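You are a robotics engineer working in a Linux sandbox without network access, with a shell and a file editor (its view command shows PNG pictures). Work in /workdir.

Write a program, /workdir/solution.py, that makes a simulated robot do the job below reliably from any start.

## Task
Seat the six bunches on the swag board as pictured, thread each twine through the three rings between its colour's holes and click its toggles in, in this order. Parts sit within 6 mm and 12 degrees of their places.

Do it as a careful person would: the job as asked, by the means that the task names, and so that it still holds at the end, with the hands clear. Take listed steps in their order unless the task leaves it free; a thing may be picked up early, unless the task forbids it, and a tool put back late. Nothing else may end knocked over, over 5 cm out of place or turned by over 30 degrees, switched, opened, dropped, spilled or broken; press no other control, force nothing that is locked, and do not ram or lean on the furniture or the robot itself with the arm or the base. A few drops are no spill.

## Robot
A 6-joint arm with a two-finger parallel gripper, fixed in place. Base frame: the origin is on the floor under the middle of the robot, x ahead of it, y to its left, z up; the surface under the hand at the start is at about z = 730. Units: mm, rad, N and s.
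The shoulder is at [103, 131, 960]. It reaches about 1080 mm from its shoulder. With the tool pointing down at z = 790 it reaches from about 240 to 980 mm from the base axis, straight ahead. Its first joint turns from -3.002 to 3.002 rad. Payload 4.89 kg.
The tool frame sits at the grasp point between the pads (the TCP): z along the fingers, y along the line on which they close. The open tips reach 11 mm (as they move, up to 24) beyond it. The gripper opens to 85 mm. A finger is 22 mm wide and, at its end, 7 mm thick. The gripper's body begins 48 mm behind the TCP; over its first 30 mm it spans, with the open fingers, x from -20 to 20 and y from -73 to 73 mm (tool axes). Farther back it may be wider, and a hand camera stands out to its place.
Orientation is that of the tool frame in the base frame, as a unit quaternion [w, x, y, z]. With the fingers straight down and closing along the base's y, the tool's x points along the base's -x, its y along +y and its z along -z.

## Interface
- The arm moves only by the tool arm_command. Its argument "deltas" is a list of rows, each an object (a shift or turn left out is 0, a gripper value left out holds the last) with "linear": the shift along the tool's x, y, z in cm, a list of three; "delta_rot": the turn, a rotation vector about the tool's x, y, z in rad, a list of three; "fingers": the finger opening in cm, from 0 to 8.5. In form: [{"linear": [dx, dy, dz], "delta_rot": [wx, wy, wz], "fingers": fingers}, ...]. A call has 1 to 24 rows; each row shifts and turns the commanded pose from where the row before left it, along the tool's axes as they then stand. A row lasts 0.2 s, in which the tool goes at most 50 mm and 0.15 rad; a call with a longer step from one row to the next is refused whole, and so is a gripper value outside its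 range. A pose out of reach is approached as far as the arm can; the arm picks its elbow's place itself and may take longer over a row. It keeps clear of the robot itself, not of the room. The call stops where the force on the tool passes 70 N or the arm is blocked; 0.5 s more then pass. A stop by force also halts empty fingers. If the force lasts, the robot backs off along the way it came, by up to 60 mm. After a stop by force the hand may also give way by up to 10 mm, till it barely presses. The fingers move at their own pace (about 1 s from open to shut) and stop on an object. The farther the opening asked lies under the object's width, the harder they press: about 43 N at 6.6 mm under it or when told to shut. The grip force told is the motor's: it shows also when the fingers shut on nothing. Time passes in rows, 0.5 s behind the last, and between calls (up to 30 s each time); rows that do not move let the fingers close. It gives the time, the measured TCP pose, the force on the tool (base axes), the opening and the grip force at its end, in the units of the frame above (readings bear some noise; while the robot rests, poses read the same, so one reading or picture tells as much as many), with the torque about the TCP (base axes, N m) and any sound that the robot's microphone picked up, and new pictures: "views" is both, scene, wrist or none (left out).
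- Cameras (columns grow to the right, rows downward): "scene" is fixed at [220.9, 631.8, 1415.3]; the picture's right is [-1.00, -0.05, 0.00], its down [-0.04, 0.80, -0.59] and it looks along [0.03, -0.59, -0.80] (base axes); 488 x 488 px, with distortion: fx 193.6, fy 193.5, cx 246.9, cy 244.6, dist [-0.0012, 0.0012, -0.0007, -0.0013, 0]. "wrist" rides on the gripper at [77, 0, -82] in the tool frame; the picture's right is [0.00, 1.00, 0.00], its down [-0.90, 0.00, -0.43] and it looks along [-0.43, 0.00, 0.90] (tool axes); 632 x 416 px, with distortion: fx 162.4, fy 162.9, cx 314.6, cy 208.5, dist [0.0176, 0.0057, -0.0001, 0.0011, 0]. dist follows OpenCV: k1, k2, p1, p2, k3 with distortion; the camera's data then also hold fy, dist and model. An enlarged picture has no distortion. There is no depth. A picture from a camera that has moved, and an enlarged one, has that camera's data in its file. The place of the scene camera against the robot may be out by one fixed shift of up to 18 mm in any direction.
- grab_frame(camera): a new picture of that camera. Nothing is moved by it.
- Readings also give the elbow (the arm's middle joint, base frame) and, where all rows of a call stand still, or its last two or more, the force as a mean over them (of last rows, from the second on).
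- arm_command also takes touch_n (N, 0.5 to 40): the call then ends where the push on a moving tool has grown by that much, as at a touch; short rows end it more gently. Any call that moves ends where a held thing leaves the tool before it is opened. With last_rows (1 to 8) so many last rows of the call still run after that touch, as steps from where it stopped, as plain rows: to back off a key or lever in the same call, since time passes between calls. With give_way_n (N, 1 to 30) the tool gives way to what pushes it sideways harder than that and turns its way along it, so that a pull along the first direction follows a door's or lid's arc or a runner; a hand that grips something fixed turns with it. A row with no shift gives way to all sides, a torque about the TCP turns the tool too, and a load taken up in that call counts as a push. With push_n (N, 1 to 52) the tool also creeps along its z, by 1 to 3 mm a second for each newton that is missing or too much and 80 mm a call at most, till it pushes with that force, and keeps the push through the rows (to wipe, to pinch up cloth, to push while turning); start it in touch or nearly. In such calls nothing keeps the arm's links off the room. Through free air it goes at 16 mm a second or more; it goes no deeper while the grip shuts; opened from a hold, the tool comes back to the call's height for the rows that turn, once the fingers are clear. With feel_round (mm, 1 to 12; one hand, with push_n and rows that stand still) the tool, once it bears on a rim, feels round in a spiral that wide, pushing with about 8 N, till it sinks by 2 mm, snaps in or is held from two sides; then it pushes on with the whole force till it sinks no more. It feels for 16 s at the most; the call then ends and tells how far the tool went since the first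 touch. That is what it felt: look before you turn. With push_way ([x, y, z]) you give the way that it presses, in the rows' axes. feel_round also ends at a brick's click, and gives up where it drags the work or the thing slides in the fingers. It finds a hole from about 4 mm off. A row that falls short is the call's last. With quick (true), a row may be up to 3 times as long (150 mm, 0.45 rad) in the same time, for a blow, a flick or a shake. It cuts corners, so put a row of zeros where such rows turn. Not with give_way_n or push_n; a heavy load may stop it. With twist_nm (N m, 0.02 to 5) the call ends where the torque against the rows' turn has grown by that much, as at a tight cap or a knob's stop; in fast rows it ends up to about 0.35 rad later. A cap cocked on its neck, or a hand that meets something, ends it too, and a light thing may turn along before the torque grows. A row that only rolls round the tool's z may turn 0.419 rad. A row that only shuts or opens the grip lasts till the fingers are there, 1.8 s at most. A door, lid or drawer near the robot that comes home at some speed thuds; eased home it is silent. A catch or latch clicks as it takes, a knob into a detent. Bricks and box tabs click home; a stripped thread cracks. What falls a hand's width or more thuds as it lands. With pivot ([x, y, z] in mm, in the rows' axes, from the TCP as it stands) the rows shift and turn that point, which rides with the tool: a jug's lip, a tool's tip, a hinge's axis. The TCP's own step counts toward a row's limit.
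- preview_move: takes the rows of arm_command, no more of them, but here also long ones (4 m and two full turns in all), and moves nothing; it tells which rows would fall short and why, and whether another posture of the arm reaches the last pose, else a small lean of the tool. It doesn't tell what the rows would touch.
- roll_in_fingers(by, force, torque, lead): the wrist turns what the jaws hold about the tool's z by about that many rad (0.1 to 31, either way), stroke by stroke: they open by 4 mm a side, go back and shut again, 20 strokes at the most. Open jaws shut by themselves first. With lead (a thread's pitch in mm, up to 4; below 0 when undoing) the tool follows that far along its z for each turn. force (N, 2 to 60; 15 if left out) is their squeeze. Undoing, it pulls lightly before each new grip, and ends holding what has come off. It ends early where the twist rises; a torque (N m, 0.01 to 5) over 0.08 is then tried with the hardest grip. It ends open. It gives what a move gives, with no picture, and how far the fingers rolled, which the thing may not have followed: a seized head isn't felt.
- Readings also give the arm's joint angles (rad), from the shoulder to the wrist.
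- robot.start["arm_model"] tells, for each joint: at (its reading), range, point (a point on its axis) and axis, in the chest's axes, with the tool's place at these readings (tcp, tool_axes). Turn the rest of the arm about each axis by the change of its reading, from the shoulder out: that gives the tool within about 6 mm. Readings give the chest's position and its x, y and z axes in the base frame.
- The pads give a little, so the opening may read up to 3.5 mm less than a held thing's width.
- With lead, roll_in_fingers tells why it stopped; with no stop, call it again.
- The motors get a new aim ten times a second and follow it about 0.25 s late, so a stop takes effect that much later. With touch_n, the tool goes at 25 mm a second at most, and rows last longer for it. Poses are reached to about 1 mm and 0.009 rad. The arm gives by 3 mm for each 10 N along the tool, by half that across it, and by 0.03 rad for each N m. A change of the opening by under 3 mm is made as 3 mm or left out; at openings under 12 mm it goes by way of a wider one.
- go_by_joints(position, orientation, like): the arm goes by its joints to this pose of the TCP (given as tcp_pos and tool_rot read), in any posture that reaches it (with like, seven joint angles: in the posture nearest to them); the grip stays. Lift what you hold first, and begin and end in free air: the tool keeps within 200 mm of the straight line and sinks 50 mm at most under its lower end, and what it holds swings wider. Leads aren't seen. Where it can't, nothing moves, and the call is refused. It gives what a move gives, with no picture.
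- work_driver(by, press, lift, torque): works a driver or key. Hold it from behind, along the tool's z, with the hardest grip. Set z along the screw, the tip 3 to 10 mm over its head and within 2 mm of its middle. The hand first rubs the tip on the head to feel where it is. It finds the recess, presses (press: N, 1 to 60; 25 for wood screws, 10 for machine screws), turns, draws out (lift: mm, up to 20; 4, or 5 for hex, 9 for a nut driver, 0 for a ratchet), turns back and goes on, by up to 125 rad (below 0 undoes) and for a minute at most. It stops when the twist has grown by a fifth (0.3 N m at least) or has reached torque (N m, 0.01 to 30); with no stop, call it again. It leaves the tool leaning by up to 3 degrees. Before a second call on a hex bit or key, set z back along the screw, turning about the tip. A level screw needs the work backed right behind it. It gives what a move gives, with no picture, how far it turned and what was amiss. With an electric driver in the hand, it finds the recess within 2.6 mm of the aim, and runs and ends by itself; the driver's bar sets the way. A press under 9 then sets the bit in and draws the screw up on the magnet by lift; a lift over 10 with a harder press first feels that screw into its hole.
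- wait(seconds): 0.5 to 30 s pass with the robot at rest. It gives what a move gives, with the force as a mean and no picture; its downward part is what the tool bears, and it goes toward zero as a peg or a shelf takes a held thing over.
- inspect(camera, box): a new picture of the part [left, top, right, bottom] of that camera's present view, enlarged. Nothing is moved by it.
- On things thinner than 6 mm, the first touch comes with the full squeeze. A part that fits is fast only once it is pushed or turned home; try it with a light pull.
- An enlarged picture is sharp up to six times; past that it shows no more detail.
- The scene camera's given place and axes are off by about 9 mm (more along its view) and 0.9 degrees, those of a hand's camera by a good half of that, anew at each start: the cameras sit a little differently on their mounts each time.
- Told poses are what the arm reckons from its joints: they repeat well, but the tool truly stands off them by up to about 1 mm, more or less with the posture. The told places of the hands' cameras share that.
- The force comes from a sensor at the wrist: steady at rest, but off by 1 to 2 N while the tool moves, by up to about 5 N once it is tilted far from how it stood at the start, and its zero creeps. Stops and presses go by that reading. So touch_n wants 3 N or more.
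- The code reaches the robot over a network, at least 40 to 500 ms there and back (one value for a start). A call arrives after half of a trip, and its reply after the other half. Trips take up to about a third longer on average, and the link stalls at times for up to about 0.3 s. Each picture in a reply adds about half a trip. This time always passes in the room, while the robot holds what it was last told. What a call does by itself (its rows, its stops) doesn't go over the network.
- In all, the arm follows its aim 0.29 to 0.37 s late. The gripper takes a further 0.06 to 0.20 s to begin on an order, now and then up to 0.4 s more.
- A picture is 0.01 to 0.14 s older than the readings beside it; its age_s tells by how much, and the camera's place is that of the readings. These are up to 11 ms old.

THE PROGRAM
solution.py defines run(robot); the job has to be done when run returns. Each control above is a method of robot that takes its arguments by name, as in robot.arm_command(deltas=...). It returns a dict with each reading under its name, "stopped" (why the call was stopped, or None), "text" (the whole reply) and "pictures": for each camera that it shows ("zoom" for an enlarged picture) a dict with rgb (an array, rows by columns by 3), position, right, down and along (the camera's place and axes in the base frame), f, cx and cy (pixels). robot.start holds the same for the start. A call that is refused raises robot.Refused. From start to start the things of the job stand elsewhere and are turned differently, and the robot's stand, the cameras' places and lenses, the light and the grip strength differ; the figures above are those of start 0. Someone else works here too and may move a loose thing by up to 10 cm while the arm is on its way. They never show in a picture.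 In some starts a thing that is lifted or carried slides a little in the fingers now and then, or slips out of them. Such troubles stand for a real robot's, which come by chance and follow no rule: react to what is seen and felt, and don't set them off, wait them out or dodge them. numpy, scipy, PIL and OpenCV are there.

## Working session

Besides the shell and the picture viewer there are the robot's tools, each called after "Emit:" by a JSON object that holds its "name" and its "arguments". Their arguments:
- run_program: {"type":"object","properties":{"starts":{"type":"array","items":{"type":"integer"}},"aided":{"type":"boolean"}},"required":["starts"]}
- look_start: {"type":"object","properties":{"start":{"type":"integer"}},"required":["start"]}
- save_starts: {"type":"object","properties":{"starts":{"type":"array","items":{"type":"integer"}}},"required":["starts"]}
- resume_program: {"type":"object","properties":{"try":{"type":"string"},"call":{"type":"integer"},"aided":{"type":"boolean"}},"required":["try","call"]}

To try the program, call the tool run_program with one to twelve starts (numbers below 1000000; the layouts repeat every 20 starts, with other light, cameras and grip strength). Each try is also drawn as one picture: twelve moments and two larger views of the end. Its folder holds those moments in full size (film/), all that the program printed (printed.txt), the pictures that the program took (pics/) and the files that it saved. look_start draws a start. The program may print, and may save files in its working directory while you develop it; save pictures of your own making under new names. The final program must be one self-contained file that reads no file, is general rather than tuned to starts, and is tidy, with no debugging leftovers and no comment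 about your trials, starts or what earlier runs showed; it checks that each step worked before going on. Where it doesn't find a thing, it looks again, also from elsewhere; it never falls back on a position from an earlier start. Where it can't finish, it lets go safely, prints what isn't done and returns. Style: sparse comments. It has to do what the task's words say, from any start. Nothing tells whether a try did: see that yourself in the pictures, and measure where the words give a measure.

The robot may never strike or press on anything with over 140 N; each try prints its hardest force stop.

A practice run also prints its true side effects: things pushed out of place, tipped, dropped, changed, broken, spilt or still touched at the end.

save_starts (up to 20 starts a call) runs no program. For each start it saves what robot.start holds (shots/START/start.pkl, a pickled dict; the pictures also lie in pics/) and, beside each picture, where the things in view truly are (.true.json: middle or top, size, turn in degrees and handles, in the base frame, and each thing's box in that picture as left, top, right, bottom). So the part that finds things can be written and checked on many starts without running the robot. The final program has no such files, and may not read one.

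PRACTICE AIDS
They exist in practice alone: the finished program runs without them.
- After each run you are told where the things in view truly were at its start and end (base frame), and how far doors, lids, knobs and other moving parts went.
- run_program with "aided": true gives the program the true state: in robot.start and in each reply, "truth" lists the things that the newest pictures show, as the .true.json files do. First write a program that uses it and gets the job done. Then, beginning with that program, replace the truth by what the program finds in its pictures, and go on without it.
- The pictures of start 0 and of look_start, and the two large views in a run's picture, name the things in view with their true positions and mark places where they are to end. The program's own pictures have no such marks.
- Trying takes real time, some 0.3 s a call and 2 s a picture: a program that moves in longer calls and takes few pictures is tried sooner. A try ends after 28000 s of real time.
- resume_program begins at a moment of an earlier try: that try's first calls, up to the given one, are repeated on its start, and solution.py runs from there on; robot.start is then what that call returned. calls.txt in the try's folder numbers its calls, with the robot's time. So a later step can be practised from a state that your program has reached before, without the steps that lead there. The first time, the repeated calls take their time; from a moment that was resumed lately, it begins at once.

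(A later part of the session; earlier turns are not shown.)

```bash
cd /workdir && cat src/b_board.py src/c_bunch.py src/g_locate.py
```

```text
# ---------------------------------------------------------------- finding the board

def board_guesses(views):
    """Likely frames of the board: a pale wooden oblong with the blue table all round it."""
    cell, reach = 10.0, 1300.0
    z = TABLE_HEIGHT + BOARD_THICKNESS
    grid = level_grid((-reach, -reach), (reach, reach), cell, z)
    inside, around = np.zeros((2,) + grid.shape[:2], np.float32)
    for view in views:
        pixels = view.project(grid)
        red, green, blue = np.moveaxis(view.sample(view.logs, pixels), -1, 0)
        seen = view.shows(pixels) & (np.maximum(red, blue) > np.log(55))
        wood = (red - blue > 0.2) & (red - green < 0.3)
        table = (blue - red > 0.25) & (blue - green > 0.12)
        inside += seen * (wood - 2.0 * table - 0.2 * ~wood)
        around += seen * (table - 1.0 * wood - 0.3 * ~table)
    window = level_grid((-550, -550), (551, 551), cell, 0)
    guesses = []
    for yaw in np.radians(np.arange(0, 180, 3)):
        beyond = (np.abs((window @ rot_z(yaw))[..., :2]) - BOARD_HALF).max(-1)
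        score = (cv2.filter2D(inside, -1, np.float32(beyond < 0), borderType=cv2.BORDER_CONSTANT)
                 + cv2.filter2D(around, -1, np.float32((beyond > 5) & (beyond < 75)), borderType=cv2.BORDER_CONSTANT))
        score[np.linalg.norm(grid[..., :2], axis=-1) > 950] = -np.inf
        best = np.unravel_index(score.argmax(), score.shape)
        facing = yaw if grid[best] @ rot_z(yaw)[:, 1] < 0 else yaw + np.pi
        guesses.append((score[best], Frame(grid[best], wrap(facing))))
    distinct = []
    for _, frame in sorted(guesses, key=lambda guess: -guess[0]):
        if all(np.linalg.norm(frame.origin - other.origin) > 150 or abs(wrap(frame.yaw - other.yaw)) > 0.4
               for other in distinct):
            distinct.append(frame)
    return distinct[:3]


def dye(view, colour):
    """How strongly each pixel leans to a twine's colour; wood lies well under zero."""
    red, green, blue = np.moveaxis(view.logs, -1, 0)
    if colour == "blue":
        return blue - 0.5 * (red + green) - 0.12
    return red + 0.9 * blue - 1.9 * green - 0.36


def find_discs(view, colour):
    """The coloured discs round the holes, each as (middle, pixels on its rim)."""
    strength = dye(view, colour)
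    outlines, _ = cv2.findContours(np.uint8(strength > 0), cv2.RETR_LIST, cv2.CHAIN_APPROX_NONE)
    angles = np.linspace(0, 2 * np.pi, 48, endpoint=False)
    spokes = np.stack([np.cos(angles), np.sin(angles), 0 * angles], -1)
    radii = np.linspace(DISC_RADIUS - 3.5, DISC_RADIUS + 3.0, 40)
    discs = []
    for outline in outlines:
        pixels = outline[:, 0].astype(float)
        if len(pixels) < 16 or not view.shows(pixels).all():
            continue
        rim = view.on_level(pixels, RAIL_TOP)
        middle = (rim.min(0) + rim.max(0)) / 2
        spread = np.linalg.norm(rim - middle, axis=1)
        if abs(spread.mean() - DISC_RADIUS) > 2.5 or spread.std() > 1.3:
            continue
        profile = view.sample(strength, view.project(middle + spokes[:, None] * radii[:, None]))
        inner, outer = profile[:, :5].mean(1, keepdims=True), profile[:, -4:].mean(1, keepdims=True)
        share = np.clip((profile - outer) / np.maximum(inner - outer, 1e-3), 0, 1).mean(1)
        edge = middle + spokes * (radii[0] + share * (radii[-1] - radii[0]))[:, None]
        discs.append((middle, view.project(edge)))
    return discs


def hole_place(index):
    return vec(HOLES[index][1], HOLE_V, RAIL_TOP)


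def frame_from_discs(views, frame):
    """The board's frame from three or more of its four discs, or None."""
    found = {colour: [middle for view in views for middle, _ in find_discs(view, colour)]
             for colour in ("red", "blue")}
    best = (2, 0.0, None)
    for first, second in ((0, 2), (0, 3), (1, 3)):
        for red in found["red"]:
            for blue in found["blue"]:
                span = HOLES[second][1] - HOLES[first][1]
                misfit = abs(np.linalg.norm(blue - red) / span - 1)
                if misfit > 0.07:
                    continue
                along = (blue - red) / span
                middle = red - along * HOLES[first][1]
                count = sum(any(np.linalg.norm(middle + along * u - other) < 14 for other in found[colour])
                            for colour, u in HOLES)
                if (count, -misfit) > best[:2]:
                    yaw = heading(along)
                    origin = middle - rot_z(yaw) @ vec(0, HOLE_V, RAIL_TOP)
                    best = (count, -misfit, Frame(frame.to_base(origin), frame.yaw + yaw))
    return best[2]


def calibrate(sightings, frame):
    """The board's frame and the camera's mounting error that best explain (picture, hole, rim) sightings."""
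    def unpack(x):
        return Frame(frame.origin + x[6:9], frame.yaw + x[9]), x[:6]

    def misfits(x):
        trial, mount = unpack(x)
        rims = [np.linalg.norm(View(picture, trial, mount).on_level(rim, RAIL_TOP) - hole_place(hole), axis=1)
                for picture, hole, rim in sightings]
        return np.concatenate([np.concatenate(rims) - x[10], x[:3] / 20, x[3:6] * 5])

    fit = least_squares(misfits, np.r_[np.zeros(10), DISC_RADIUS], loss="soft_l1", f_scale=0.4,
                        x_scale=[1, 1, 1, 0.01, 0.01, 0.01, 1, 1, 1, 0.01, 1])
    return (*unpack(fit.x), float(np.median(np.abs(fit.fun))))


# ---------------------------------------------------------------- seeing the bunches

# Brightness, red over green and blue over green, as logarithms relative to the board.
LEAVES = {"teal": (-0.3, -0.62, 0.21), "white": (-0.1, -0.17, 0.2), "red": (-1.3, 0.9, 0.2),
          "green": (-0.25, -0.42, -0.26), "purple": (-0.7, 0.2, 0.85), "black": (-0.8, -0.29, 0.25)}
BACKGROUNDS = ((-0.1, 0.0, 0.0), (-0.7, 0.0, 0.0), (-0.35, 0.22, -0.1), (-0.45, -0.38, 0.5), (-0.3, -0.7, 0.85))
LEAF_OFFSET = vec(-88.0, 0.0, -6.0)


def spin(roll, pitch, yaw):
    """Axes for arrays of angles; x heads toward yaw and rises by pitch."""
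    return Rotation.from_euler("xyz", np.stack([roll, -pitch, yaw], -1)).as_matrix()


class Part:
    """A rigid thing: place is (u, v, z, roll, pitch, yaw), and its x axis leads to the ring or the pin."""

    def __init__(self, place, score=0.0):
        self.place, self.score = np.array(place, float), score
        self.middle, self.axes = self.place[:3], spin(*self.place[3:])
        self.roll, self.pitch, self.yaw = self.place[3:]
        self.axis = self.axes[:, 0]

    def at(self, points):
        return self.middle + np.asarray(points, float) @ self.axes.T

    def carried(self, before, after):
        roll, pitch, yaw = Rotation.from_matrix(after.axes @ before.axes.T @ self.axes).as_euler("xyz")
        return Part((*after.from_tool(before.to_tool(self.middle)), roll, -pitch, yaw), self.score)


def search(score, starts, spread, rounds, count=160):
    """Climb to the best of score(places) by sampling ever more closely round the best places so far."""
    random = np.random.default_rng(0)
    places = np.atleast_2d(starts)
    for shrink in np.geomspace(1, 0.12, rounds):
        drawn = places[random.integers(len(places), size=count)]
        drawn = drawn + shrink * spread * random.normal(size=drawn.shape) * (random.random(drawn.shape) < 0.6)
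        pool = np.vstack([places, places.mean(0), drawn])
        scores = score(pool)
        order = np.argsort(-scores)[:8]
        places = pool[order]
    return places[0], float(scores[order[0]])


def bunch_tubes():
    """Ring, collar and stem as tube sections (middle, direction, radius), about the ring's middle."""
    tubes = [(RING_RADIUS * vec(np.cos(a), 0, np.sin(a)), vec(-np.sin(a), 0, np.cos(a)), RING_TUBE)
             for a in np.radians(np.arange(-165, 166, 10))]
    tubes += [(vec(x, 0, -8.7), vec(1, 0, 0), 8.6) for x in np.linspace(-23.8, -19.4, 5)]
    tubes += [(vec(x, 0, -8.7), vec(1, 0, 0), 5.9) for x in np.linspace(-53, -31, 14)]
    tubes += [(vec(x, 7.4 * np.sin(a), 7.4 * np.cos(a) - 8.7), vec(0, np.cos(a), -np.sin(a)), 0.0)
              for x in (-26.4, -17.2) for a in np.radians((-50, -30, 30, 50))]
    return [np.array(column) for column in zip(*tubes)]


BUNCH_TUBES = bunch_tubes()


def bunch_outline(view, places):
    """Pixels on the outline of a bunch at each of the places, and the outline's directions."""
    middles, directions, radii = BUNCH_TUBES
    axes = spin(*places[:, 3:].T).transpose(0, 2, 1)
    middles, directions = places[:, None, :3] + middles @ axes, directions @ axes
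    aside = np.cross(directions, middles - view.eye)
    aside *= radii[:, None] / np.linalg.norm(aside, axis=-1, keepdims=True)
    runs = view.project(middles + directions) - view.project(middles)
    return view.project(np.hstack([middles + aside, middles - aside])), np.hstack([runs, runs])


def edge_match(views, near, blur):
    """A score for places of a bunch: how well its outline lies on edges, blurred by that many mm."""
    fields = []
    for view in views:
        sigma = max(blur * view.scale_at(near), 0.8)
        fields.append(cv2.GaussianBlur(view.edges, (0, 0), sigma) * sigma * 2.5)

    def score(places):
        total = 0
        for view, field in zip(views, fields):
            pixels, runs = bunch_outline(view, places)
            found = view.sample(field, pixels) * view.shows(pixels)[..., None]
            x, y = runs[..., 0], runs[..., 1]
            agree = (found[..., 0] * (y * y - x * x) - found[..., 1] * 2 * x * y) / (x * x + y * y + 1e-6)
            total = total + np.clip(agree, -0.3, 1.0).mean(1)
        return total / len(views)
    return score


def fit_bunch(views, guess, reach=4.0, level=False):
    """Refine a bunch's place; level keeps its height and lean as they are."""
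    place, loose = guess.place, vec(1, 1, 0, 0, 0, 1) if level else vec(1, 1, 0.7, 2.0, 0.7, 1)
    for blur in [blur for blur in (3.0, 1.4, 0.6) if blur < reach]:
        spread = min(reach, 2.2 * blur) * vec(1, 1, 1, 0.025, 0.025, 0.025) * loose
        place, score = search(edge_match(views, guess.middle, blur), place, spread, 7)
    return Part(place, score)


def bunch_round_leaves(view, leaves):
    """Likely places of the bunch whose leaves lie at that spot."""
    yaws, back, aside = np.meshgrid(np.radians(np.arange(-180, 180, 3)), np.arange(70, 108, 3.0),
                                    np.arange(-9, 10, 3.0), indexing="ij")
    zero = 0 * yaws
    places = np.stack([leaves[0] + back * np.cos(yaws) - aside * np.sin(yaws),
                       leaves[1] + back * np.sin(yaws) + aside * np.cos(yaws),
                       zero + RING_HEIGHT, zero, zero, yaws], -1).reshape(len(yaws), -1, 6)
    score = edge_match([view], leaves, 1.4)
    scores = np.array([score(row) for row in places])
    best = scores.max(1)
    peaks = np.nonzero(best == ndimage.maximum_filter1d(best, 7, mode="wrap"))[0]
    fits = [fit_bunch([view], Part(places[i, scores[i].argmax()]), 2.5, level=True)
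            for i in peaks[np.argsort(-best[peaks])[:3]]]
    return sorted(fits, key=lambda part: -part.score)


def tones(logs):
    return np.stack([logs[..., 1], logs[..., 0] - logs[..., 1], logs[..., 2] - logs[..., 1]], -1)


def board_tone(view):
    pixels = view.project(level_grid((-400, -175), (400, 135), 4, 0))
    seen = tones(view.sample(view.logs, pixels)[view.shows(pixels) & (view.sample(view.free, pixels) > 0.5)])
    wood = seen[(seen[:, 2] < -0.12) & (seen[:, 1] > 0) & (seen[:, 1] < 0.33)]
    return np.median(wood, 0) if len(wood) > 50 else vec(5.1, 0.15, -0.32)


def leaf_kinds(tone):
    """For each tone relative to the board: its index in LEAVES, or a higher one."""
    kinds = vec(*LEAVES.values(), *BACKGROUNDS)
    return (((tone[..., None, :] - kinds) * vec(0.22, 1, 1)) ** 2).sum(-1).argmin(-1)


def find_leaves(views, name, low=(-520, -290), high=(520, 200)):
    """Spots where leaves of that colour lie, best first, each as (share of a disc they fill, spot)."""
    cell = 2.0
    grid = level_grid(low, high, cell, RING_HEIGHT + LEAF_OFFSET[2])
    votes, seen = np.zeros((2,) + grid.shape[:2], np.float32)
    for view in views:
        pixels = view.project(grid)
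        shown = view.shows(pixels) * view.sample(view.free, pixels)
        tone = tones(view.sample(view.logs, pixels)) - board_tone(view)
        light = np.float32(tone[..., 0])
        rough = cv2.GaussianBlur(np.abs(light - cv2.medianBlur(light, 5)), (0, 0), 2)
        votes += shown * (leaf_kinds(tone) == list(LEAVES).index(name)) * np.clip(rough / 0.03 - 0.3, 0, 1)
        seen += shown
    filled = cv2.GaussianBlur(votes / np.maximum(seen, 1), (0, 0), 15 / cell)
    peaks = (filled == ndimage.maximum_filter(filled, 25)) & (filled > 0.16)
    return sorted(zip(filled[peaks], grid[peaks]), key=lambda peak: -peak[0])


# ---------------------------------------------------------------- measuring the board

TO_RAIL = np.pi / 2


def locate_board(arm):
    """Find the board, then measure it and the hand camera's mounting on the four discs."""
    views = [View(picture, Frame()) for picture in arm.robot.start["pictures"].values()]
    for attempt in range(4):
        for guess in board_guesses(views):
            arm.use_frame(guess)
            arm.move(Pose((40 * attempt, 0, 230 + 30 * attempt), TO_RAIL), fingers=30)
            ends = vec((-470, HOLE_V, RAIL_TOP), (0, HOLE_V, RAIL_TOP), (470, HOLE_V, RAIL_TOP))
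            frame = frame_from_discs([arm.look(ends[:2], 60), arm.look(ends[1:], 60)], guess)
            if frame is not None:
                arm.use_frame(frame)
                if measure_board(arm):
                    return
            views.append(View(arm.look().picture, Frame()))
        views.append(View(arm.robot.grab_frame(camera="scene")["pictures"]["scene"], Frame()))
    raise Failed("the swag board was not found")


def measure_board(arm):
    middle = vec(0, HOLE_V, RAIL_TOP)
    stations = [((1, 2), Pose.viewing(middle, 250, TO_RAIL)),
                ((0,), Pose.viewing(hole_place(0), 160, TO_RAIL)),
                ((1, 2), Pose.viewing(middle, 175, 0.15, 0.2, -0.45)),
                ((1, 2), Pose.viewing(middle, 150, TO_RAIL, -0.2)),
                ((1, 2), Pose.viewing(middle, 175, np.pi - 0.15, 0.2, -0.45)),
                ((3,), Pose.viewing(hole_place(3), 160, TO_RAIL))]
    sightings = []
    for holes, station in stations:
        arm.move(station)
        view = arm.look([hole_place(hole) for hole in holes], 28)
        for hole in holes:
            sightings += [(view.picture, hole, rim) for place, rim in find_discs(view, HOLES[hole][0])
                          if np.linalg.norm(place - hole_place(hole)) < 25]
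    if len(sightings) < 8 or not {0, 3} & {hole for _, hole, _ in sightings}:
        return False
    frame, mount, misfit = calibrate(sightings, arm.frame)
    if misfit > 0.6:
        return False
    arm.mount = mount
    arm.use_frame(frame)
    return True
```

```bash
cd /workdir && cat src/d_toggle.py src/f_room.py; cat dev/hook.py dev/hook2.py dev/res.py dev/full.py dev/data.py dev/sh.py dev/sm dev/lg dev/mk
```

```text
# ---------------------------------------------------------------- seeing the toggles

# Along a toggle's axis: where the twine enters, where the taper ends, the face, the end of the pin.
REAR, SHOULDER, FACE, PIN_END = -16.0, -9.7, 14.6, 25.0
TOGGLE_FLAT, TOGGLE_RIDGE, PIN_RADIUS = 6.5, 7.5, 3.0


def prism(*sections):
    return vec(*[(x, radius * np.sin(a), radius * np.cos(a)) for x, radius in sections
                 for a in np.radians(np.arange(0, 360, 60))])


TOGGLE_BODY = prism((REAR, 4.0), (SHOULDER, TOGGLE_RIDGE), (FACE, TOGGLE_RIDGE))
TOGGLE_PIN = prism((FACE, 3.2), (PIN_END, 3.2))
COMPASS = vec(*[(np.cos(a), np.sin(a)) for a in np.radians(np.arange(0, 360, 12))])


def ring_solids(rings, tube):
    solids = []
    for ring in rings:
        middles = ring.at([RING_RADIUS * vec(np.cos(a), 0, np.sin(a)) for a in np.radians(np.arange(0, 361, 20))])
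        ball = tube * np.vstack([np.eye(3), -np.eye(3), box_corners(*[(-0.58, 0.58)] * 3)])
        solids += [np.vstack([a + ball, b + ball]) for a, b in zip(middles, middles[1:])]
    return solids


def twine_colour(view, colour):
    """From -1 to 1: whether each pixel has the twine's colour and is not the table."""
    _, redness, blueness = np.moveaxis(tones(view.logs) - board_tone(view), -1, 0)
    if colour == "red":
        lead = np.minimum(redness + 0.9 * blueness - 0.36, 0.6 * redness - blueness + 0.1)
    else:
        pixels = np.stack(np.meshgrid(*[np.arange(size) for size in view.rgb.shape[1::-1]]), -1)
        outside = (np.abs(view.on_level(pixels, 0)[..., :2]) > vec(*BOARD_HALF) - 2).any(-1)
        lead = np.minimum(blueness - 0.5 * redness - np.where(outside, 0.92, 0.48), 0.05 - redness)
    return np.clip(lead / 0.1, 0, 1) + np.clip((lead + 0.1) / 0.08, -1, 0)


def toggle_evidence(view, colour, rings):
    """Like twine_colour, but neutral on the discs and where a ring or the hand may hide a toggle."""
    evidence = twine_colour(view, colour)
    circle = (DISC_RADIUS + 1.2) * np.c_[COMPASS, np.zeros(len(COMPASS))]
    discs = view.covered_by([hole_place(i) + circle for i, hole in enumerate(HOLES)
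                             if hole[0] == colour and view.shows(view.project(hole_place(i)), -150)])
    near = [ring for ring in rings if view.shows(view.project(ring.middle), -150)]
    hidden = np.maximum(view.covered_by(ring_solids(near, RING_TUBE + 1.0)), 1 - view.free)
    return np.float32(np.where(evidence > 0, evidence * (1 - discs), evidence * (1 - hidden)))


def outline_of(view, places, corners):
    """The outline of a convex solid at each of the places, as columns and rows."""
    pixels = view.project(places[:, None, :3] + corners @ spin(*places[:, 3:].T).transpose(0, 2, 1))
    outline = np.take_along_axis(pixels, (pixels @ COMPASS.T).argmax(1)[..., None], 1)
    return outline[:, None, :, 0], outline[:, None, :, 1]


def spans(x, y, rows):
    """From which column to which each of the rows runs within an outline."""
    share = (rows[..., None] - y) / (np.roll(y, -1, -1) - y + 1e-9)
    crossings, crosses = x + share * (np.roll(x, -1, -1) - x), (share >= 0) & (share <= 1)
    return np.where(crosses, crossings, 1e4).min(-1), np.where(crosses, crossings, -1e4).max(-1)


def silhouette_sum(view, running_sum, places, corners):
    """The sum of an image over a solid less what the pin hides, from the image's running sum along its rows."""
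    x, y = outline_of(view, places, corners)
    top, height = y.min(-1), np.ptp(y, axis=-1)
    rows = top + height * (np.arange(40) + 0.5) / 40
    left, right = spans(x, y, rows)
    pin_left, pin_right = spans(*outline_of(view, places, TOGGLE_PIN), rows)
    facing = ((view.eye - places[:, :3]) * spin(*places[:, 3:].T)[..., 0]).sum(1, keepdims=True) > FACE
    pin_left = np.clip(pin_left, left, right)
    pin_right = np.where(facing & (corners is TOGGLE_BODY), np.clip(pin_right, pin_left, right), pin_left)
    ends = np.stack([left, pin_left, pin_right, right]) - 0.5
    sums = view.sample(running_sum, np.stack([ends, np.broadcast_to(rows, ends.shape)], -1))
    return (sums[1] - sums[0] + sums[3] - sums[2]).mean(1) * height[:, 0]


class ToggleMatch:
    """A score for places of a toggle: the area of its colour that it covers less that of other colours."""

    def __init__(self, views, colour, rings, near):
        self.views, self.near = views, near
        self.evidence = [toggle_evidence(view, colour, rings) for view in views]
        for image in self.evidence:
            image[[0, -1]] = 0
        self.sums = [np.cumsum(image, 1) for image in self.evidence]
        self.coloured = [np.cumsum(np.maximum(image, 0), 1) for image in self.evidence]
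        self.plain = [np.cumsum(np.minimum(image, 0), 1) for image in self.evidence]

    def area(self, images, places, corners=TOGGLE_BODY):
        return np.array([silhouette_sum(view, image, places, corners) / view.scale_at(self.near) ** 2
                         for view, image in zip(self.views, images)])

    def __call__(self, places):
        lowest = places[:, 2] + np.minimum(SHOULDER * np.sin(places[:, 4]), FACE * np.sin(places[:, 4]))
        sunk = np.maximum(floor_under(places) + 6.0 * np.cos(places[:, 4]) - lowest, 0)
        return self.area(self.sums, places).mean(0) - 30 * sunk

    def quality(self, place):
        """Near 1 if every view shows the toggle's colour all over the toggle."""
        places = np.array([place])
        coloured, plain = self.area(self.coloured, places), self.area(self.plain, places)
        return float(((coloured + plain) / np.maximum(coloured - plain, 150)).min())

    def sense(self, place):
        """Above 0 if the twine leaves the toggle at its rear, below 0 if at its pin."""
        places = np.array([place])
        twine, pin = prism((REAR - 1, 2.5), (REAR - 7, 3.5)), prism((FACE + 3, 2.5), (FACE + 9, 3.5))
        return float((self.area(self.coloured, places, twine) - self.area(self.coloured, places, pin)).mean())


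def fit_toggle(match, start, reach=4.0):
    spread = vec(1, 1, 1, 0.04, 0.06, 0.06)
    place, _ = search(match, start, reach * spread, 8, 80)
    rolled = [search(match, (*place[:3], roll, *place[4:]), spread, 6, 60) for roll in (-0.35, 0, 0.35)]
    place, _ = search(match, max(rolled, key=lambda fit: fit[1])[0], 0.7 * spread * vec(1, 1, 1, 4, 1, 1), 9, 80)
    return Part(place, match.quality(place))


def toggle_spots(view, colour, rings, z=TOGGLE_FLAT):
    """Where a view shows patches of that colour which are too thick for twine, thickest first."""
    thickness = cv2.distanceTransform(np.uint8(toggle_evidence(view, colour, rings) > 0.3), cv2.DIST_L2, 5)
    rows, columns = np.nonzero(thickness > 1.5)
    spots = view.on_level(np.c_[columns, rows], z)
    radii = thickness[rows, columns] * ((spots - view.eye) @ view.axes[:, 2]) / view.f
    found = []
    while len(radii) and radii.max() > 3.0 and len(found) < 12:
        around = np.linalg.norm(spots - spots[radii.argmax()], axis=1) < 22
        found.append(np.average(spots[around], axis=0, weights=radii[around] ** 3))
        spots, radii = spots[~around], radii[~around]
    return found


def lying_flat(toggle):
    """The toggle set square on the board or on the rail, or None if it does not lie so."""
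    for floor in (floor_under(toggle.middle), RAIL_TOP):
        if abs(toggle.middle[2] - floor - TOGGLE_FLAT - 0.5) < 3.0 and abs(toggle.pitch) < 0.14:
            return Part((*toggle.middle[:2], floor + TOGGLE_FLAT, 0, 0, toggle.yaw), toggle.score)
    return None


def end_for_end(toggle):
    """The same body with its pin where the twine is."""
    return Part((*toggle.at((FACE + REAR, 0, 0)), -toggle.roll, -toggle.pitch, toggle.yaw + np.pi), toggle.score)


def toggle_at_spot(views, colour, rings, spot):
    """The toggle near a spot seen in the first view, whatever its height and direction."""
    match = ToggleMatch(views, colour, rings, spot)
    ray = (views[0].eye - spot) / (views[0].eye - spot)[2]
    places = vec(*[(*(spot + ray * (z - spot[2]) + along * vec(np.cos(yaw), np.sin(yaw), 0)), 0, pitch, yaw)
                   for z, pitch in ((floor_under(spot) + 6.5, 0), (12, -0.4), (12, 0.4), (17, -0.8), (17, 0.8),
                                    (21, 0), (31, -1.5))
                   for yaw in np.radians(np.arange(0, 360, 15)) for along in (-7, 0, 7)])
    first = fit_toggle(match, places[np.argmax(match(places))])
    second = fit_toggle(match, end_for_end(first).place, 2.0)
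    toggle = max(first, second, key=lambda part: match(part.place[None])[0] + 2 * match.sense(part.place))
    if flat := lying_flat(toggle):
        return Part(search(match, flat.place, vec(1, 1, 0, 0, 0, 0.05), 6, 60)[0], toggle.score)
    return toggle


# ---------------------------------------------------------------- room for the hand

# Each finger as boxes: half width, thickness, and from where to where behind its tip.
FINGER_BOXES = vec((11, 6.6, 0, 38), (9.5, 12, 5.8, 21), (9.5, 13.4, 8.5, 21), (13.5, 19, 21, 30),
                   (14, 25, 30, 40), (19.5, 33, 40, 55), (20, 45, 55, 70))
# The gripper's body, the wrist and the camera, as (low, high) corners about the fingertips.
BODY_BOXES = vec(((-20, -68, -102), (20, 68, -70)), ((-42, -45, -300), (42, 45, -102)), ((45, -40, -130), (100, 40, -92)))
BLOCKS = (*RAILS, (-BOARD_HALF[0], BOARD_HALF[0], -BOARD_HALF[1], BOARD_HALF[1], 0.0))


def hand_boxes(opening):
    gap = opening / 2
    finger = vec(*[((-half, gap, -far), (half, gap + thick, -near)) for half, thick, near, far in FINGER_BOXES])
    return np.vstack([finger, np.sort(finger * vec(1, -1, 1), axis=1), BODY_BOXES])


def box_distance(points, low, high):
    beyond = np.maximum(low - points, points - high)
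    return np.sqrt((np.maximum(beyond, 0) ** 2).sum(-1)) + np.minimum(beyond.max(-1), 0)


def ground_distance(points):
    """How far points are from the table, the board and its rails."""
    blocks = [box_distance(points, vec(u0, v0, -50), vec(u1, v1, top)) for u0, u1, v0, v1, top in BLOCKS]
    return np.min([points[..., 2] + BOARD_THICKNESS, *blocks], axis=0)


def edge_balls():
    edges = []
    for u0, u1, v0, v1, top in BLOCKS:
        edges += [(u, v, top, 0) for u in np.arange(u0, u1, 2.0) for v in (v0, v1)]
        edges += [(u, v, top, 0) for v in np.arange(v0, v1, 2.0) for u in (u0, u1)]
    return vec(*edges)


def balls_of(part, balls):
    return np.c_[part.at(balls[:, :3]), balls[:, 3]]


EDGE_BALLS = edge_balls()
BUNCH_BALLS = vec(*[(RING_RADIUS * np.cos(a), 0, RING_RADIUS * np.sin(a), RING_TUBE) for a in np.radians(np.arange(0, 360, 8))],
                  *[(x, 7 * np.sin(a), 7 * np.cos(a) - 8.7, 1.6) for x in (-25, -21.7, -18.5)
                    for a in np.radians(np.arange(-100, 101, 20))],
                  *[(x, 0, -8.7, 5.9) for x in range(-60, -28, 4)],
                  *[(x, y, 0, 18.5) for x, y in ((-78, 0), (-92, -17), (-92, 17), (-108, -17), (-108, 0), (-108, 17))])
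TOGGLE_BALLS = vec(*[(x, 0, 0, TOGGLE_RIDGE) for x in range(-10, 20, 4)])
TOGGLE_SKIN = np.c_[prism(*[(x, TOGGLE_RIDGE) for x in np.linspace(SHOULDER, FACE, 7)], (FACE, 5.0)), np.zeros(48)]


def clearances(poses, opening, balls):
    """For each pose, the least distance of the hand from the board, its rails and the balls (u, v, z, radius)."""
    tips, axes = np.float32([pose.tip for pose in poses]), np.float32([pose.axes for pose in poses])
    balls = np.vstack([EDGE_BALLS, balls])
    apart = np.linalg.norm(balls[:, :3] - tips.mean(0), axis=1)
    boxes = np.float32(hand_boxes(opening))
    corners = np.vstack([box_corners(*box.T) for box in boxes])
    least = ground_distance(tips[:, None] + corners @ axes.transpose(0, 2, 1)).min(1)
    spread = np.linalg.norm(tips - tips.mean(0), axis=1).max()
    for low, high in boxes:
        near = np.float32(balls[apart - balls[:, 3] < np.linalg.norm(np.maximum(-low, high)) + spread + 5])
        if len(near):
            local = (near[:, :3] - tips[:, None]) @ axes
            least = np.minimum(least, (box_distance(local, low, high) - near[:, 3]).min(1))
    return least


class Hold:
    """How a part sits between the fingers: its middle in the tool, and the tool's tilt when it is level."""

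    def __init__(self, pose, part):
        self.offset = pose.to_tool(part.middle) * vec(1, 0, 1)
        axis = part.axis @ pose.axes
        self.sign = 1 if axis[0] > 0 else -1
        self.lean = np.arctan2(self.sign * axis[2], self.sign * axis[0])

    def pose(self, middle, yaw, pitch=0.0):
        pose = Pose((0, 0, 0), yaw + np.pi * (self.sign < 0), self.lean + self.sign * pitch)
        return pose.at(middle - pose.axes @ self.offset)

    def part(self, pose):
        axis = pose.axes @ (self.sign * vec(np.cos(self.lean), 0, np.sin(self.lean)))
        yaw = pose.angles[0] + np.pi * (self.sign < 0)
        level = rot_z(yaw).T @ axis
        if abs(level[1]) > 0.05:
            return Part((*pose.from_tool(self.offset), 0, np.arcsin(axis[2]), heading(axis)))
        return Part((*pose.from_tool(self.offset), 0, np.arctan2(level[2], level[0]), yaw))


def toggle_grips(toggle, by_pin, balls):
    """Ways to take a toggle by its pin or its body, best first, each as (merit, clearance, pose, opening)."""
    first, last = (FACE, PIN_END) if by_pin else (SHOULDER, FACE)
    line = toggle.at([(x, 0, 0) for x in np.linspace(first + 0.5, last - 0.5, 20)])
    stations = FACE + FINGER_HALF_WIDTH + vec(1.5, 3, 4.5) if by_pin else vec(-14, -8, 2, 12, 18)
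    poses, merits = [], []
    for roll in np.radians(np.arange(-32, 33, 8)):
        for slant in np.radians((-36, -24, -12, 0, 12, 24, 36)):
            axes = spin(roll, toggle.pitch, toggle.yaw) @ np.diag([1.0, -1.0, -1.0]) @ rot_y(slant)
            if axes[2, 2] > -0.78:
                continue
            for station in stations:
                edge = station - FINGER_HALF_WIDTH * np.sign(station - (first + last) / 2) * (by_pin or abs(station) > 5)
                for depth in (1.0, 2.5, 4.0, 6.0):
                    pose = Pose.of(toggle.at((edge, 0, 0)) + axes @ vec(station - edge, 0, depth), axes)
                    local = pose.to_tool(line)
                    held = np.clip(np.minimum(-local[:, 2], FINGER_HALF_WIDTH - np.abs(local[:, 0])), 0, 3)
                    length = held.mean() / 3 * (last - first)
                    if length > 4:
                        poses.append(pose)
                        merits.append(0.35 * min(length, 7) + 3 * axes[2, 2] ** 2 - 3)
    opening = 12.0 if by_pin else 20.0
    room = clearances(poses, opening, np.vstack([balls, balls_of(toggle, TOGGLE_SKIN)]) if by_pin else balls)
    return sorted(((merit + min(gap, 2.5), gap, pose, opening) for merit, gap, pose in zip(merits, room, poses)),
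                  key=lambda grip: -grip[0])



# ======== development hooks ========
import pickle, time, os, sys, traceback
np.set_printoptions(suppress=True, precision=1, linewidth=200)
_LOG = open('log.txt', 'w')
def log(*a):
    _LOG.write(' '.join(str(x) for x in a) + '\n'); _LOG.flush()
class _Dev: arm=None; truth=[]; n=0; calls=0
def _who():
    return '/'.join(f.name for f in traceback.extract_stack()[:-2] if f.name not in ('<module>','run','_run','<listcomp>','<lambda>') and f.filename==_who.__code__.co_filename)[-60:]
def things(word=''):
    a=_Dev.arm
    return [(t['name'].replace('ringed ','').replace(' bunch',''), a.frame.from_base(t['centre']), None if 'yaw' not in t else round(float(np.degrees(wrap(np.radians(t['yaw'])-a.frame.yaw)))), t.get('tilt')) for t in _Dev.truth if word in t['name']]
class _Proxy:
    def __init__(s, r): s._r=r; s.start=dict(r.start); s.Refused=r.Refused; s._fix()
    def _fix(s):
        if 'wrist' not in (s.start.get('pictures') or {}):
            s.start.update({k:v for k,v in s._r.wait(seconds=0.5).items() if k!='arm_model'}); s.start['pictures']=s._r.grab_frame(camera='wrist')['pictures']
    def __getattr__(s, k):
        def f(**kw):
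            rep=getattr(s._r,k)(**kw); _Dev.calls+=1
            if rep.get('truth') is not None and rep.get('pictures'): _Dev.truth=rep['truth']
            extra=[l for l in rep['text'].split('\n') if 'sound' in l or 'heard' in l]
            if extra: log('   SOUND',extra)
            return rep
        return f
def show(p): return f'{p.middle} r{np.degrees(p.roll):.0f} p{np.degrees(p.pitch):.1f} y{np.degrees(wrap(p.yaw)):.1f} s{p.score:.2f}'
def _wrap():
    init,move,look,setf=Arm.__init__,Arm.move,Arm.look,Arm.set_fingers
    def _init(s,r): _Dev.arm=s; init(s,r)
    def _move(s,*g,**k):
        ok=move(s,*g,**k); e=s.pose.tip-g[-1].tip
        log(f'#{_Dev.calls} move',g[-1].tip,np.round(np.degrees(g[-1].angles)),'err',e,'F',s.force,'o',s.opening,'' if ok else 'STOP '+str(s.reply['stopped'])[:70],s.reply['t'])
        return ok
    def _setf(s,o):
        r=setf(s,o); log(f'#{_Dev.calls} fingers',o,r,s.reply['grasp_force'],'F',s.force); return r
    def _look(s,*a,**k):
        v=look(s,*a,**k); _Dev.n+=1; v.n=_Dev.n
        pic={a:b for a,b in v.picture.items() if a!='rgb'}
        cv2.imwrite(f'v{v.n:03d}.jpg',v.rgb[:,:,::-1],[cv2.IMWRITE_JPEG_QUALITY,97,cv2.IMWRITE_JPEG_SAMPLING_FACTOR,cv2.IMWRITE_JPEG_SAMPLING_FACTOR_444])
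        pickle.dump(dict(pic=pic,origin=s.frame.origin,yaw=s.frame.yaw,mount=s.mount,tip=s.pose.tip,angles=s.pose.angles,opening=s.opening,truth=things(),who=_who(),tag=getattr(_Dev,'tag','')),open(f'v{v.n:03d}.pkl','wb'))
        log(f'#{_Dev.calls} look v{v.n:03d}',_who()); return v
    Arm.__init__,Arm.move,Arm.look,Arm.set_fingers=_init,_move,_look,_setf
_wrap()

def _fmt(r):
    if isinstance(r,Part): return show(r)
    if isinstance(r,Hold): return f'Hold({r.offset},{np.degrees(r.lean):.0f})'
    if isinstance(r,Pose): return f'Pose({r.tip},{np.degrees(r.angles)})'
    if isinstance(r,(float,np.floating)): return f'{r:.2f}'
    if isinstance(r,(list,tuple)): return '['+', '.join(map(_fmt,r[:4]))+']'
    if callable(r) or isinstance(r,View): return '_'
    return str(r)
def _truth_near(r):
    if not isinstance(r,Part) or not _Dev.truth: return ''
    t=min([t for t in things() if 'twine' not in t[0] and 'board' not in t[0]],key=lambda t:min(np.linalg.norm(t[1]-r.at((4.5,0,0))),np.linalg.norm(t[1]-r.at((-51.8,0,0)))+(999 if 'toggle' in t[0] else 0)),default=None)
    if t is None: return ''
    return f" | {t[0]} err {(r.at((4.5,0,0)) if 'toggle' in t[0] else r.at((-51.8,0,0)))-t[1]} {t[2]} {t[3]}"
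def _trace(cls,names):
    for n in names:
        def mk(n,f):
            def g(s,*a,**k):
                if n in _ENTER: log(f'>> #{_Dev.calls} {n}',*[_fmt(x) for x in a])
                r=f(s,*a,**k)
                if n not in _ENTER or r is not None: log(f'<< #{_Dev.calls} {n} =',_fmt(r)+_truth_near(r))
                return r
            return g
        setattr(cls,n,mk(n,getattr(cls,n)))
_ENTER={'seat','place_bunch','survey','find_bunch','fetch','feed','draw','lay','plug','insert','press_home','thread','tow','roll_over','line_up'}
_trace(Job,[n for n in sorted(_ENTER|{'measure_bunch','measure_toggle','take','lift_in_hole','best_grip','twine_runs_through'}) if hasattr(Job,n)])
_take=Job.take
def _take2(s,part,grip,opening,widths,still):
    def st(v):
        r=still(v)
        if not r: log('NOT THERE')
        return r
    return _take(s,part,grip,opening,widths,st)
Job.take=_take2
_can=Arm.can
def _can2(s,*g):
    r=_can(s,*g)
    if not r: log('CANNOT',_fmt(g[-1]))
    return r
Arm.can=_can2
def _save(job,name):
    pickle.dump(dict(origin=job.arm.frame.origin,yaw=job.arm.frame.yaw,mount=job.arm.mount,bunches={k:v.place for k,v in job.bunches.items()},toggles={k:v.place for k,v in job.toggles.items()}),open(name,'wb'))
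def resumed(robot, origin, yaw, mount):
    job=Job(_Proxy(robot)); a=job.arm
    a.use_frame(Frame(origin,np.radians(yaw))); a.mount=vec(*mount)
    job.bunches={n:seat_of(n) for n in LEAVES}; job.seated=set(LEAVES)
    return job
S3=([494.87,-25.53,741.3],90.0185,[2.9661,0.0979,-3.1292,0.0052,0.0059,0.0101])
def guarded(f):
    def run(robot):
        try: f(robot); log('DONE')
        except Failed as e: log('FAILED',e); print('FAILED',e)
        except Exception: log('CRASH',traceback.format_exc()); print('CRASH')
    return run
def run(robot):
    job=Job(_Proxy(robot)); t0=time.process_time()
    try:
        job.work(); log('DONE')
    except Failed as e:
        log('FAILED',e); print('FAILED',e)
    except Exception:
        log('CRASH',traceback.format_exc()); print('CRASH')
    a=job.arm
    log('FRAME',a.frame.origin.round(2).tolist(),np.degrees(a.frame.yaw),a.mount.round(4).tolist(),'cpu',time.process_time()-t0)
    a.move(a.aim.at_height(max(a.aim.tip[2],120)))
    for s in (-1,1):
        job.go(Pose((200*s,20,150),TO_RAIL)); a.look(vec((410*s,-100,0),(0,170,0)),20)
    log('END',things())
import glob,pickle,os,time,sys
for f in sorted(glob.glob('/workdir/src/[a-h]_*.py')): exec(compile(open(f).read(),f,'exec'))
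np.set_printoptions(suppress=True,precision=1,linewidth=200)
def loadv(f):
    d=pickle.load(open(f,'rb')); pic=dict(d['pic']); pic['rgb']=cv2.imread(f[:-3]+'jpg')[:,:,::-1].copy()
    v=View(pic,Frame(d['origin'],d['yaw']),d['mount']); v.d=d; v.name=f.split('/')[-2]+'/'+f.split('/')[-1][:-4]
    v.pose=Pose(d['tip'],*d['angles']); v.hand=v.pose.hand(d['opening']); v.opening=d['opening']; return v
def select(pat,test):
    return [f for f in sorted(glob.glob('/workdir/runs/'+pat+'/v*.pkl')) if test(pickle.load(open(f,'rb')))]
def sheet(ims,cols,scale,out='a',names=None):
    ims=[np.ascontiguousarray(i if i.ndim==3 else np.dstack([i]*3)) for i in ims]
    H=max(j.shape[0] for j in ims);Wd=max(j.shape[1] for j in ims)
    ims=[cv2.resize(cv2.copyMakeBorder(i,0,H-i.shape[0],0,Wd-i.shape[1],0),None,fx=scale,fy=scale,interpolation=cv2.INTER_AREA) for i in ims]
    if names:
        for n,i in zip(names,ims): cv2.putText(i,str(n),(3,12),0,0.4,(255,255,0),1,cv2.LINE_AA)
    while len(ims)%cols: ims.append(np.zeros_like(ims[0]))
    cv2.imwrite(f'/workdir/pics/{out}.png',np.vstack([np.hstack(ims[i:i+cols]) for i in range(0,len(ims),cols)])[:,:,::-1])
PIN=prism((FACE,3),(PIN_END,3))
def draw(v,t,img=None,col=(0,255,0)):
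    img=v.rgb.copy() if img is None else img
    for body in (TOGGLE_BODY,PIN):
        h=cv2.convexHull(np.float32(v.project(t.at(body))))
        cv2.polylines(img,[np.int32(h*8)],True,col,1,cv2.LINE_AA,3)
    return img
def crop(v,img,p,mm=32,size=300):
    c=v.project(p); r=mm*v.scale_at(p)
    M=np.float32([[size/2/r,0,size/2-c[0]*size/2/r],[0,size/2/r,size/2-c[1]*size/2/r]])
    return cv2.warpAffine(img,M,(size,size))
def show(p): return f'{p.middle} r{np.degrees(p.roll):.0f} p{np.degrees(p.pitch):.1f} y{np.degrees(wrap(p.yaw)):.1f} s{p.score:.2f}'
import sys,cv2,numpy as np
# usage: sh.py run cols scale n n n
run=sys.argv[1]; cols=int(sys.argv[2]); scale=float(sys.argv[3])
ims=[]
for n in sys.argv[4:]:
    r=run
    if ':' in n: r,n=n.split(':')
    i=cv2.imread(f'/workdir/runs/{r}/v{int(n):03d}.jpg'); ims.append((n,i))
H=max(j.shape[0] for _,j in ims);Wd=max(j.shape[1] for _,j in ims)
out=[]
for n,i in ims:
    i=cv2.resize(cv2.copyMakeBorder(i,0,H-i.shape[0],0,Wd-i.shape[1],0),None,fx=scale,fy=scale,interpolation=cv2.INTER_AREA)
    cv2.putText(i,n,(3,14),0,0.5,(0,255,255),1,cv2.LINE_AA); out.append(i)
while len(out)%cols: out.append(np.zeros_like(out[0]))
cv2.imwrite('/workdir/pics/a.png',np.vstack([np.hstack(out[i:i+cols]) for i in range(0,len(out),cols)]))
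#!/bin/bash
# sm RUNNO : one-line summary per start
for d in /workdir/runs/$1_start*; do f=$d/log.txt
echo "$(basename $d): $(grep -E '^(DONE|FAILED|CRASH)' $f) | seats $(grep -c '>> .* place_bunch' $f) feed $(grep -c '>> .* feed' $f) draw $(grep -c '>> .* draw' $f) fetch $(grep -c '>> .* fetch' $f) tow $(grep -c '>> .* tow' $f) roll $(grep -c '>> .* roll_over' $f) line $(grep -c '>> .* line_up' $f) ins $(grep -c '>> .* insert' $f) press $(grep -c '>> .* press_home' $f) snap $(grep -c 'snap' $f) miss $(grep -c 'take = None' $f) lost $(grep -c -E 'STOP.*(left|slip|lost)' $f) short $(grep -c 'STOP None' $f) cannot $(grep -c CANNOT $f) $(grep -o 'cpu [0-9]*' $f)"
done
#!/bin/bash
# lg run [pattern]
grep -E "${2:-^[^#]|STOP}" /workdir/runs/$1/log.txt | sed -e "s/array//g; s/'blue toggle', //; s/'red toggle', //; s/  */ /g; s/stopped in row/row/; s/the force on the tool changed by as much as was aske/touch/" | cut -c1-${3:-190}
#!/bin/bash
cd /workdir; cat src/[a-h]_*.py dev/hook.py dev/hook2.py dev/res.py dev/${1:-full}.py > solution.py; python3 -m pyflakes solution.py 2>/dev/null | head; python3 -c "import ast;ast.parse(open('solution.py').read())"
```

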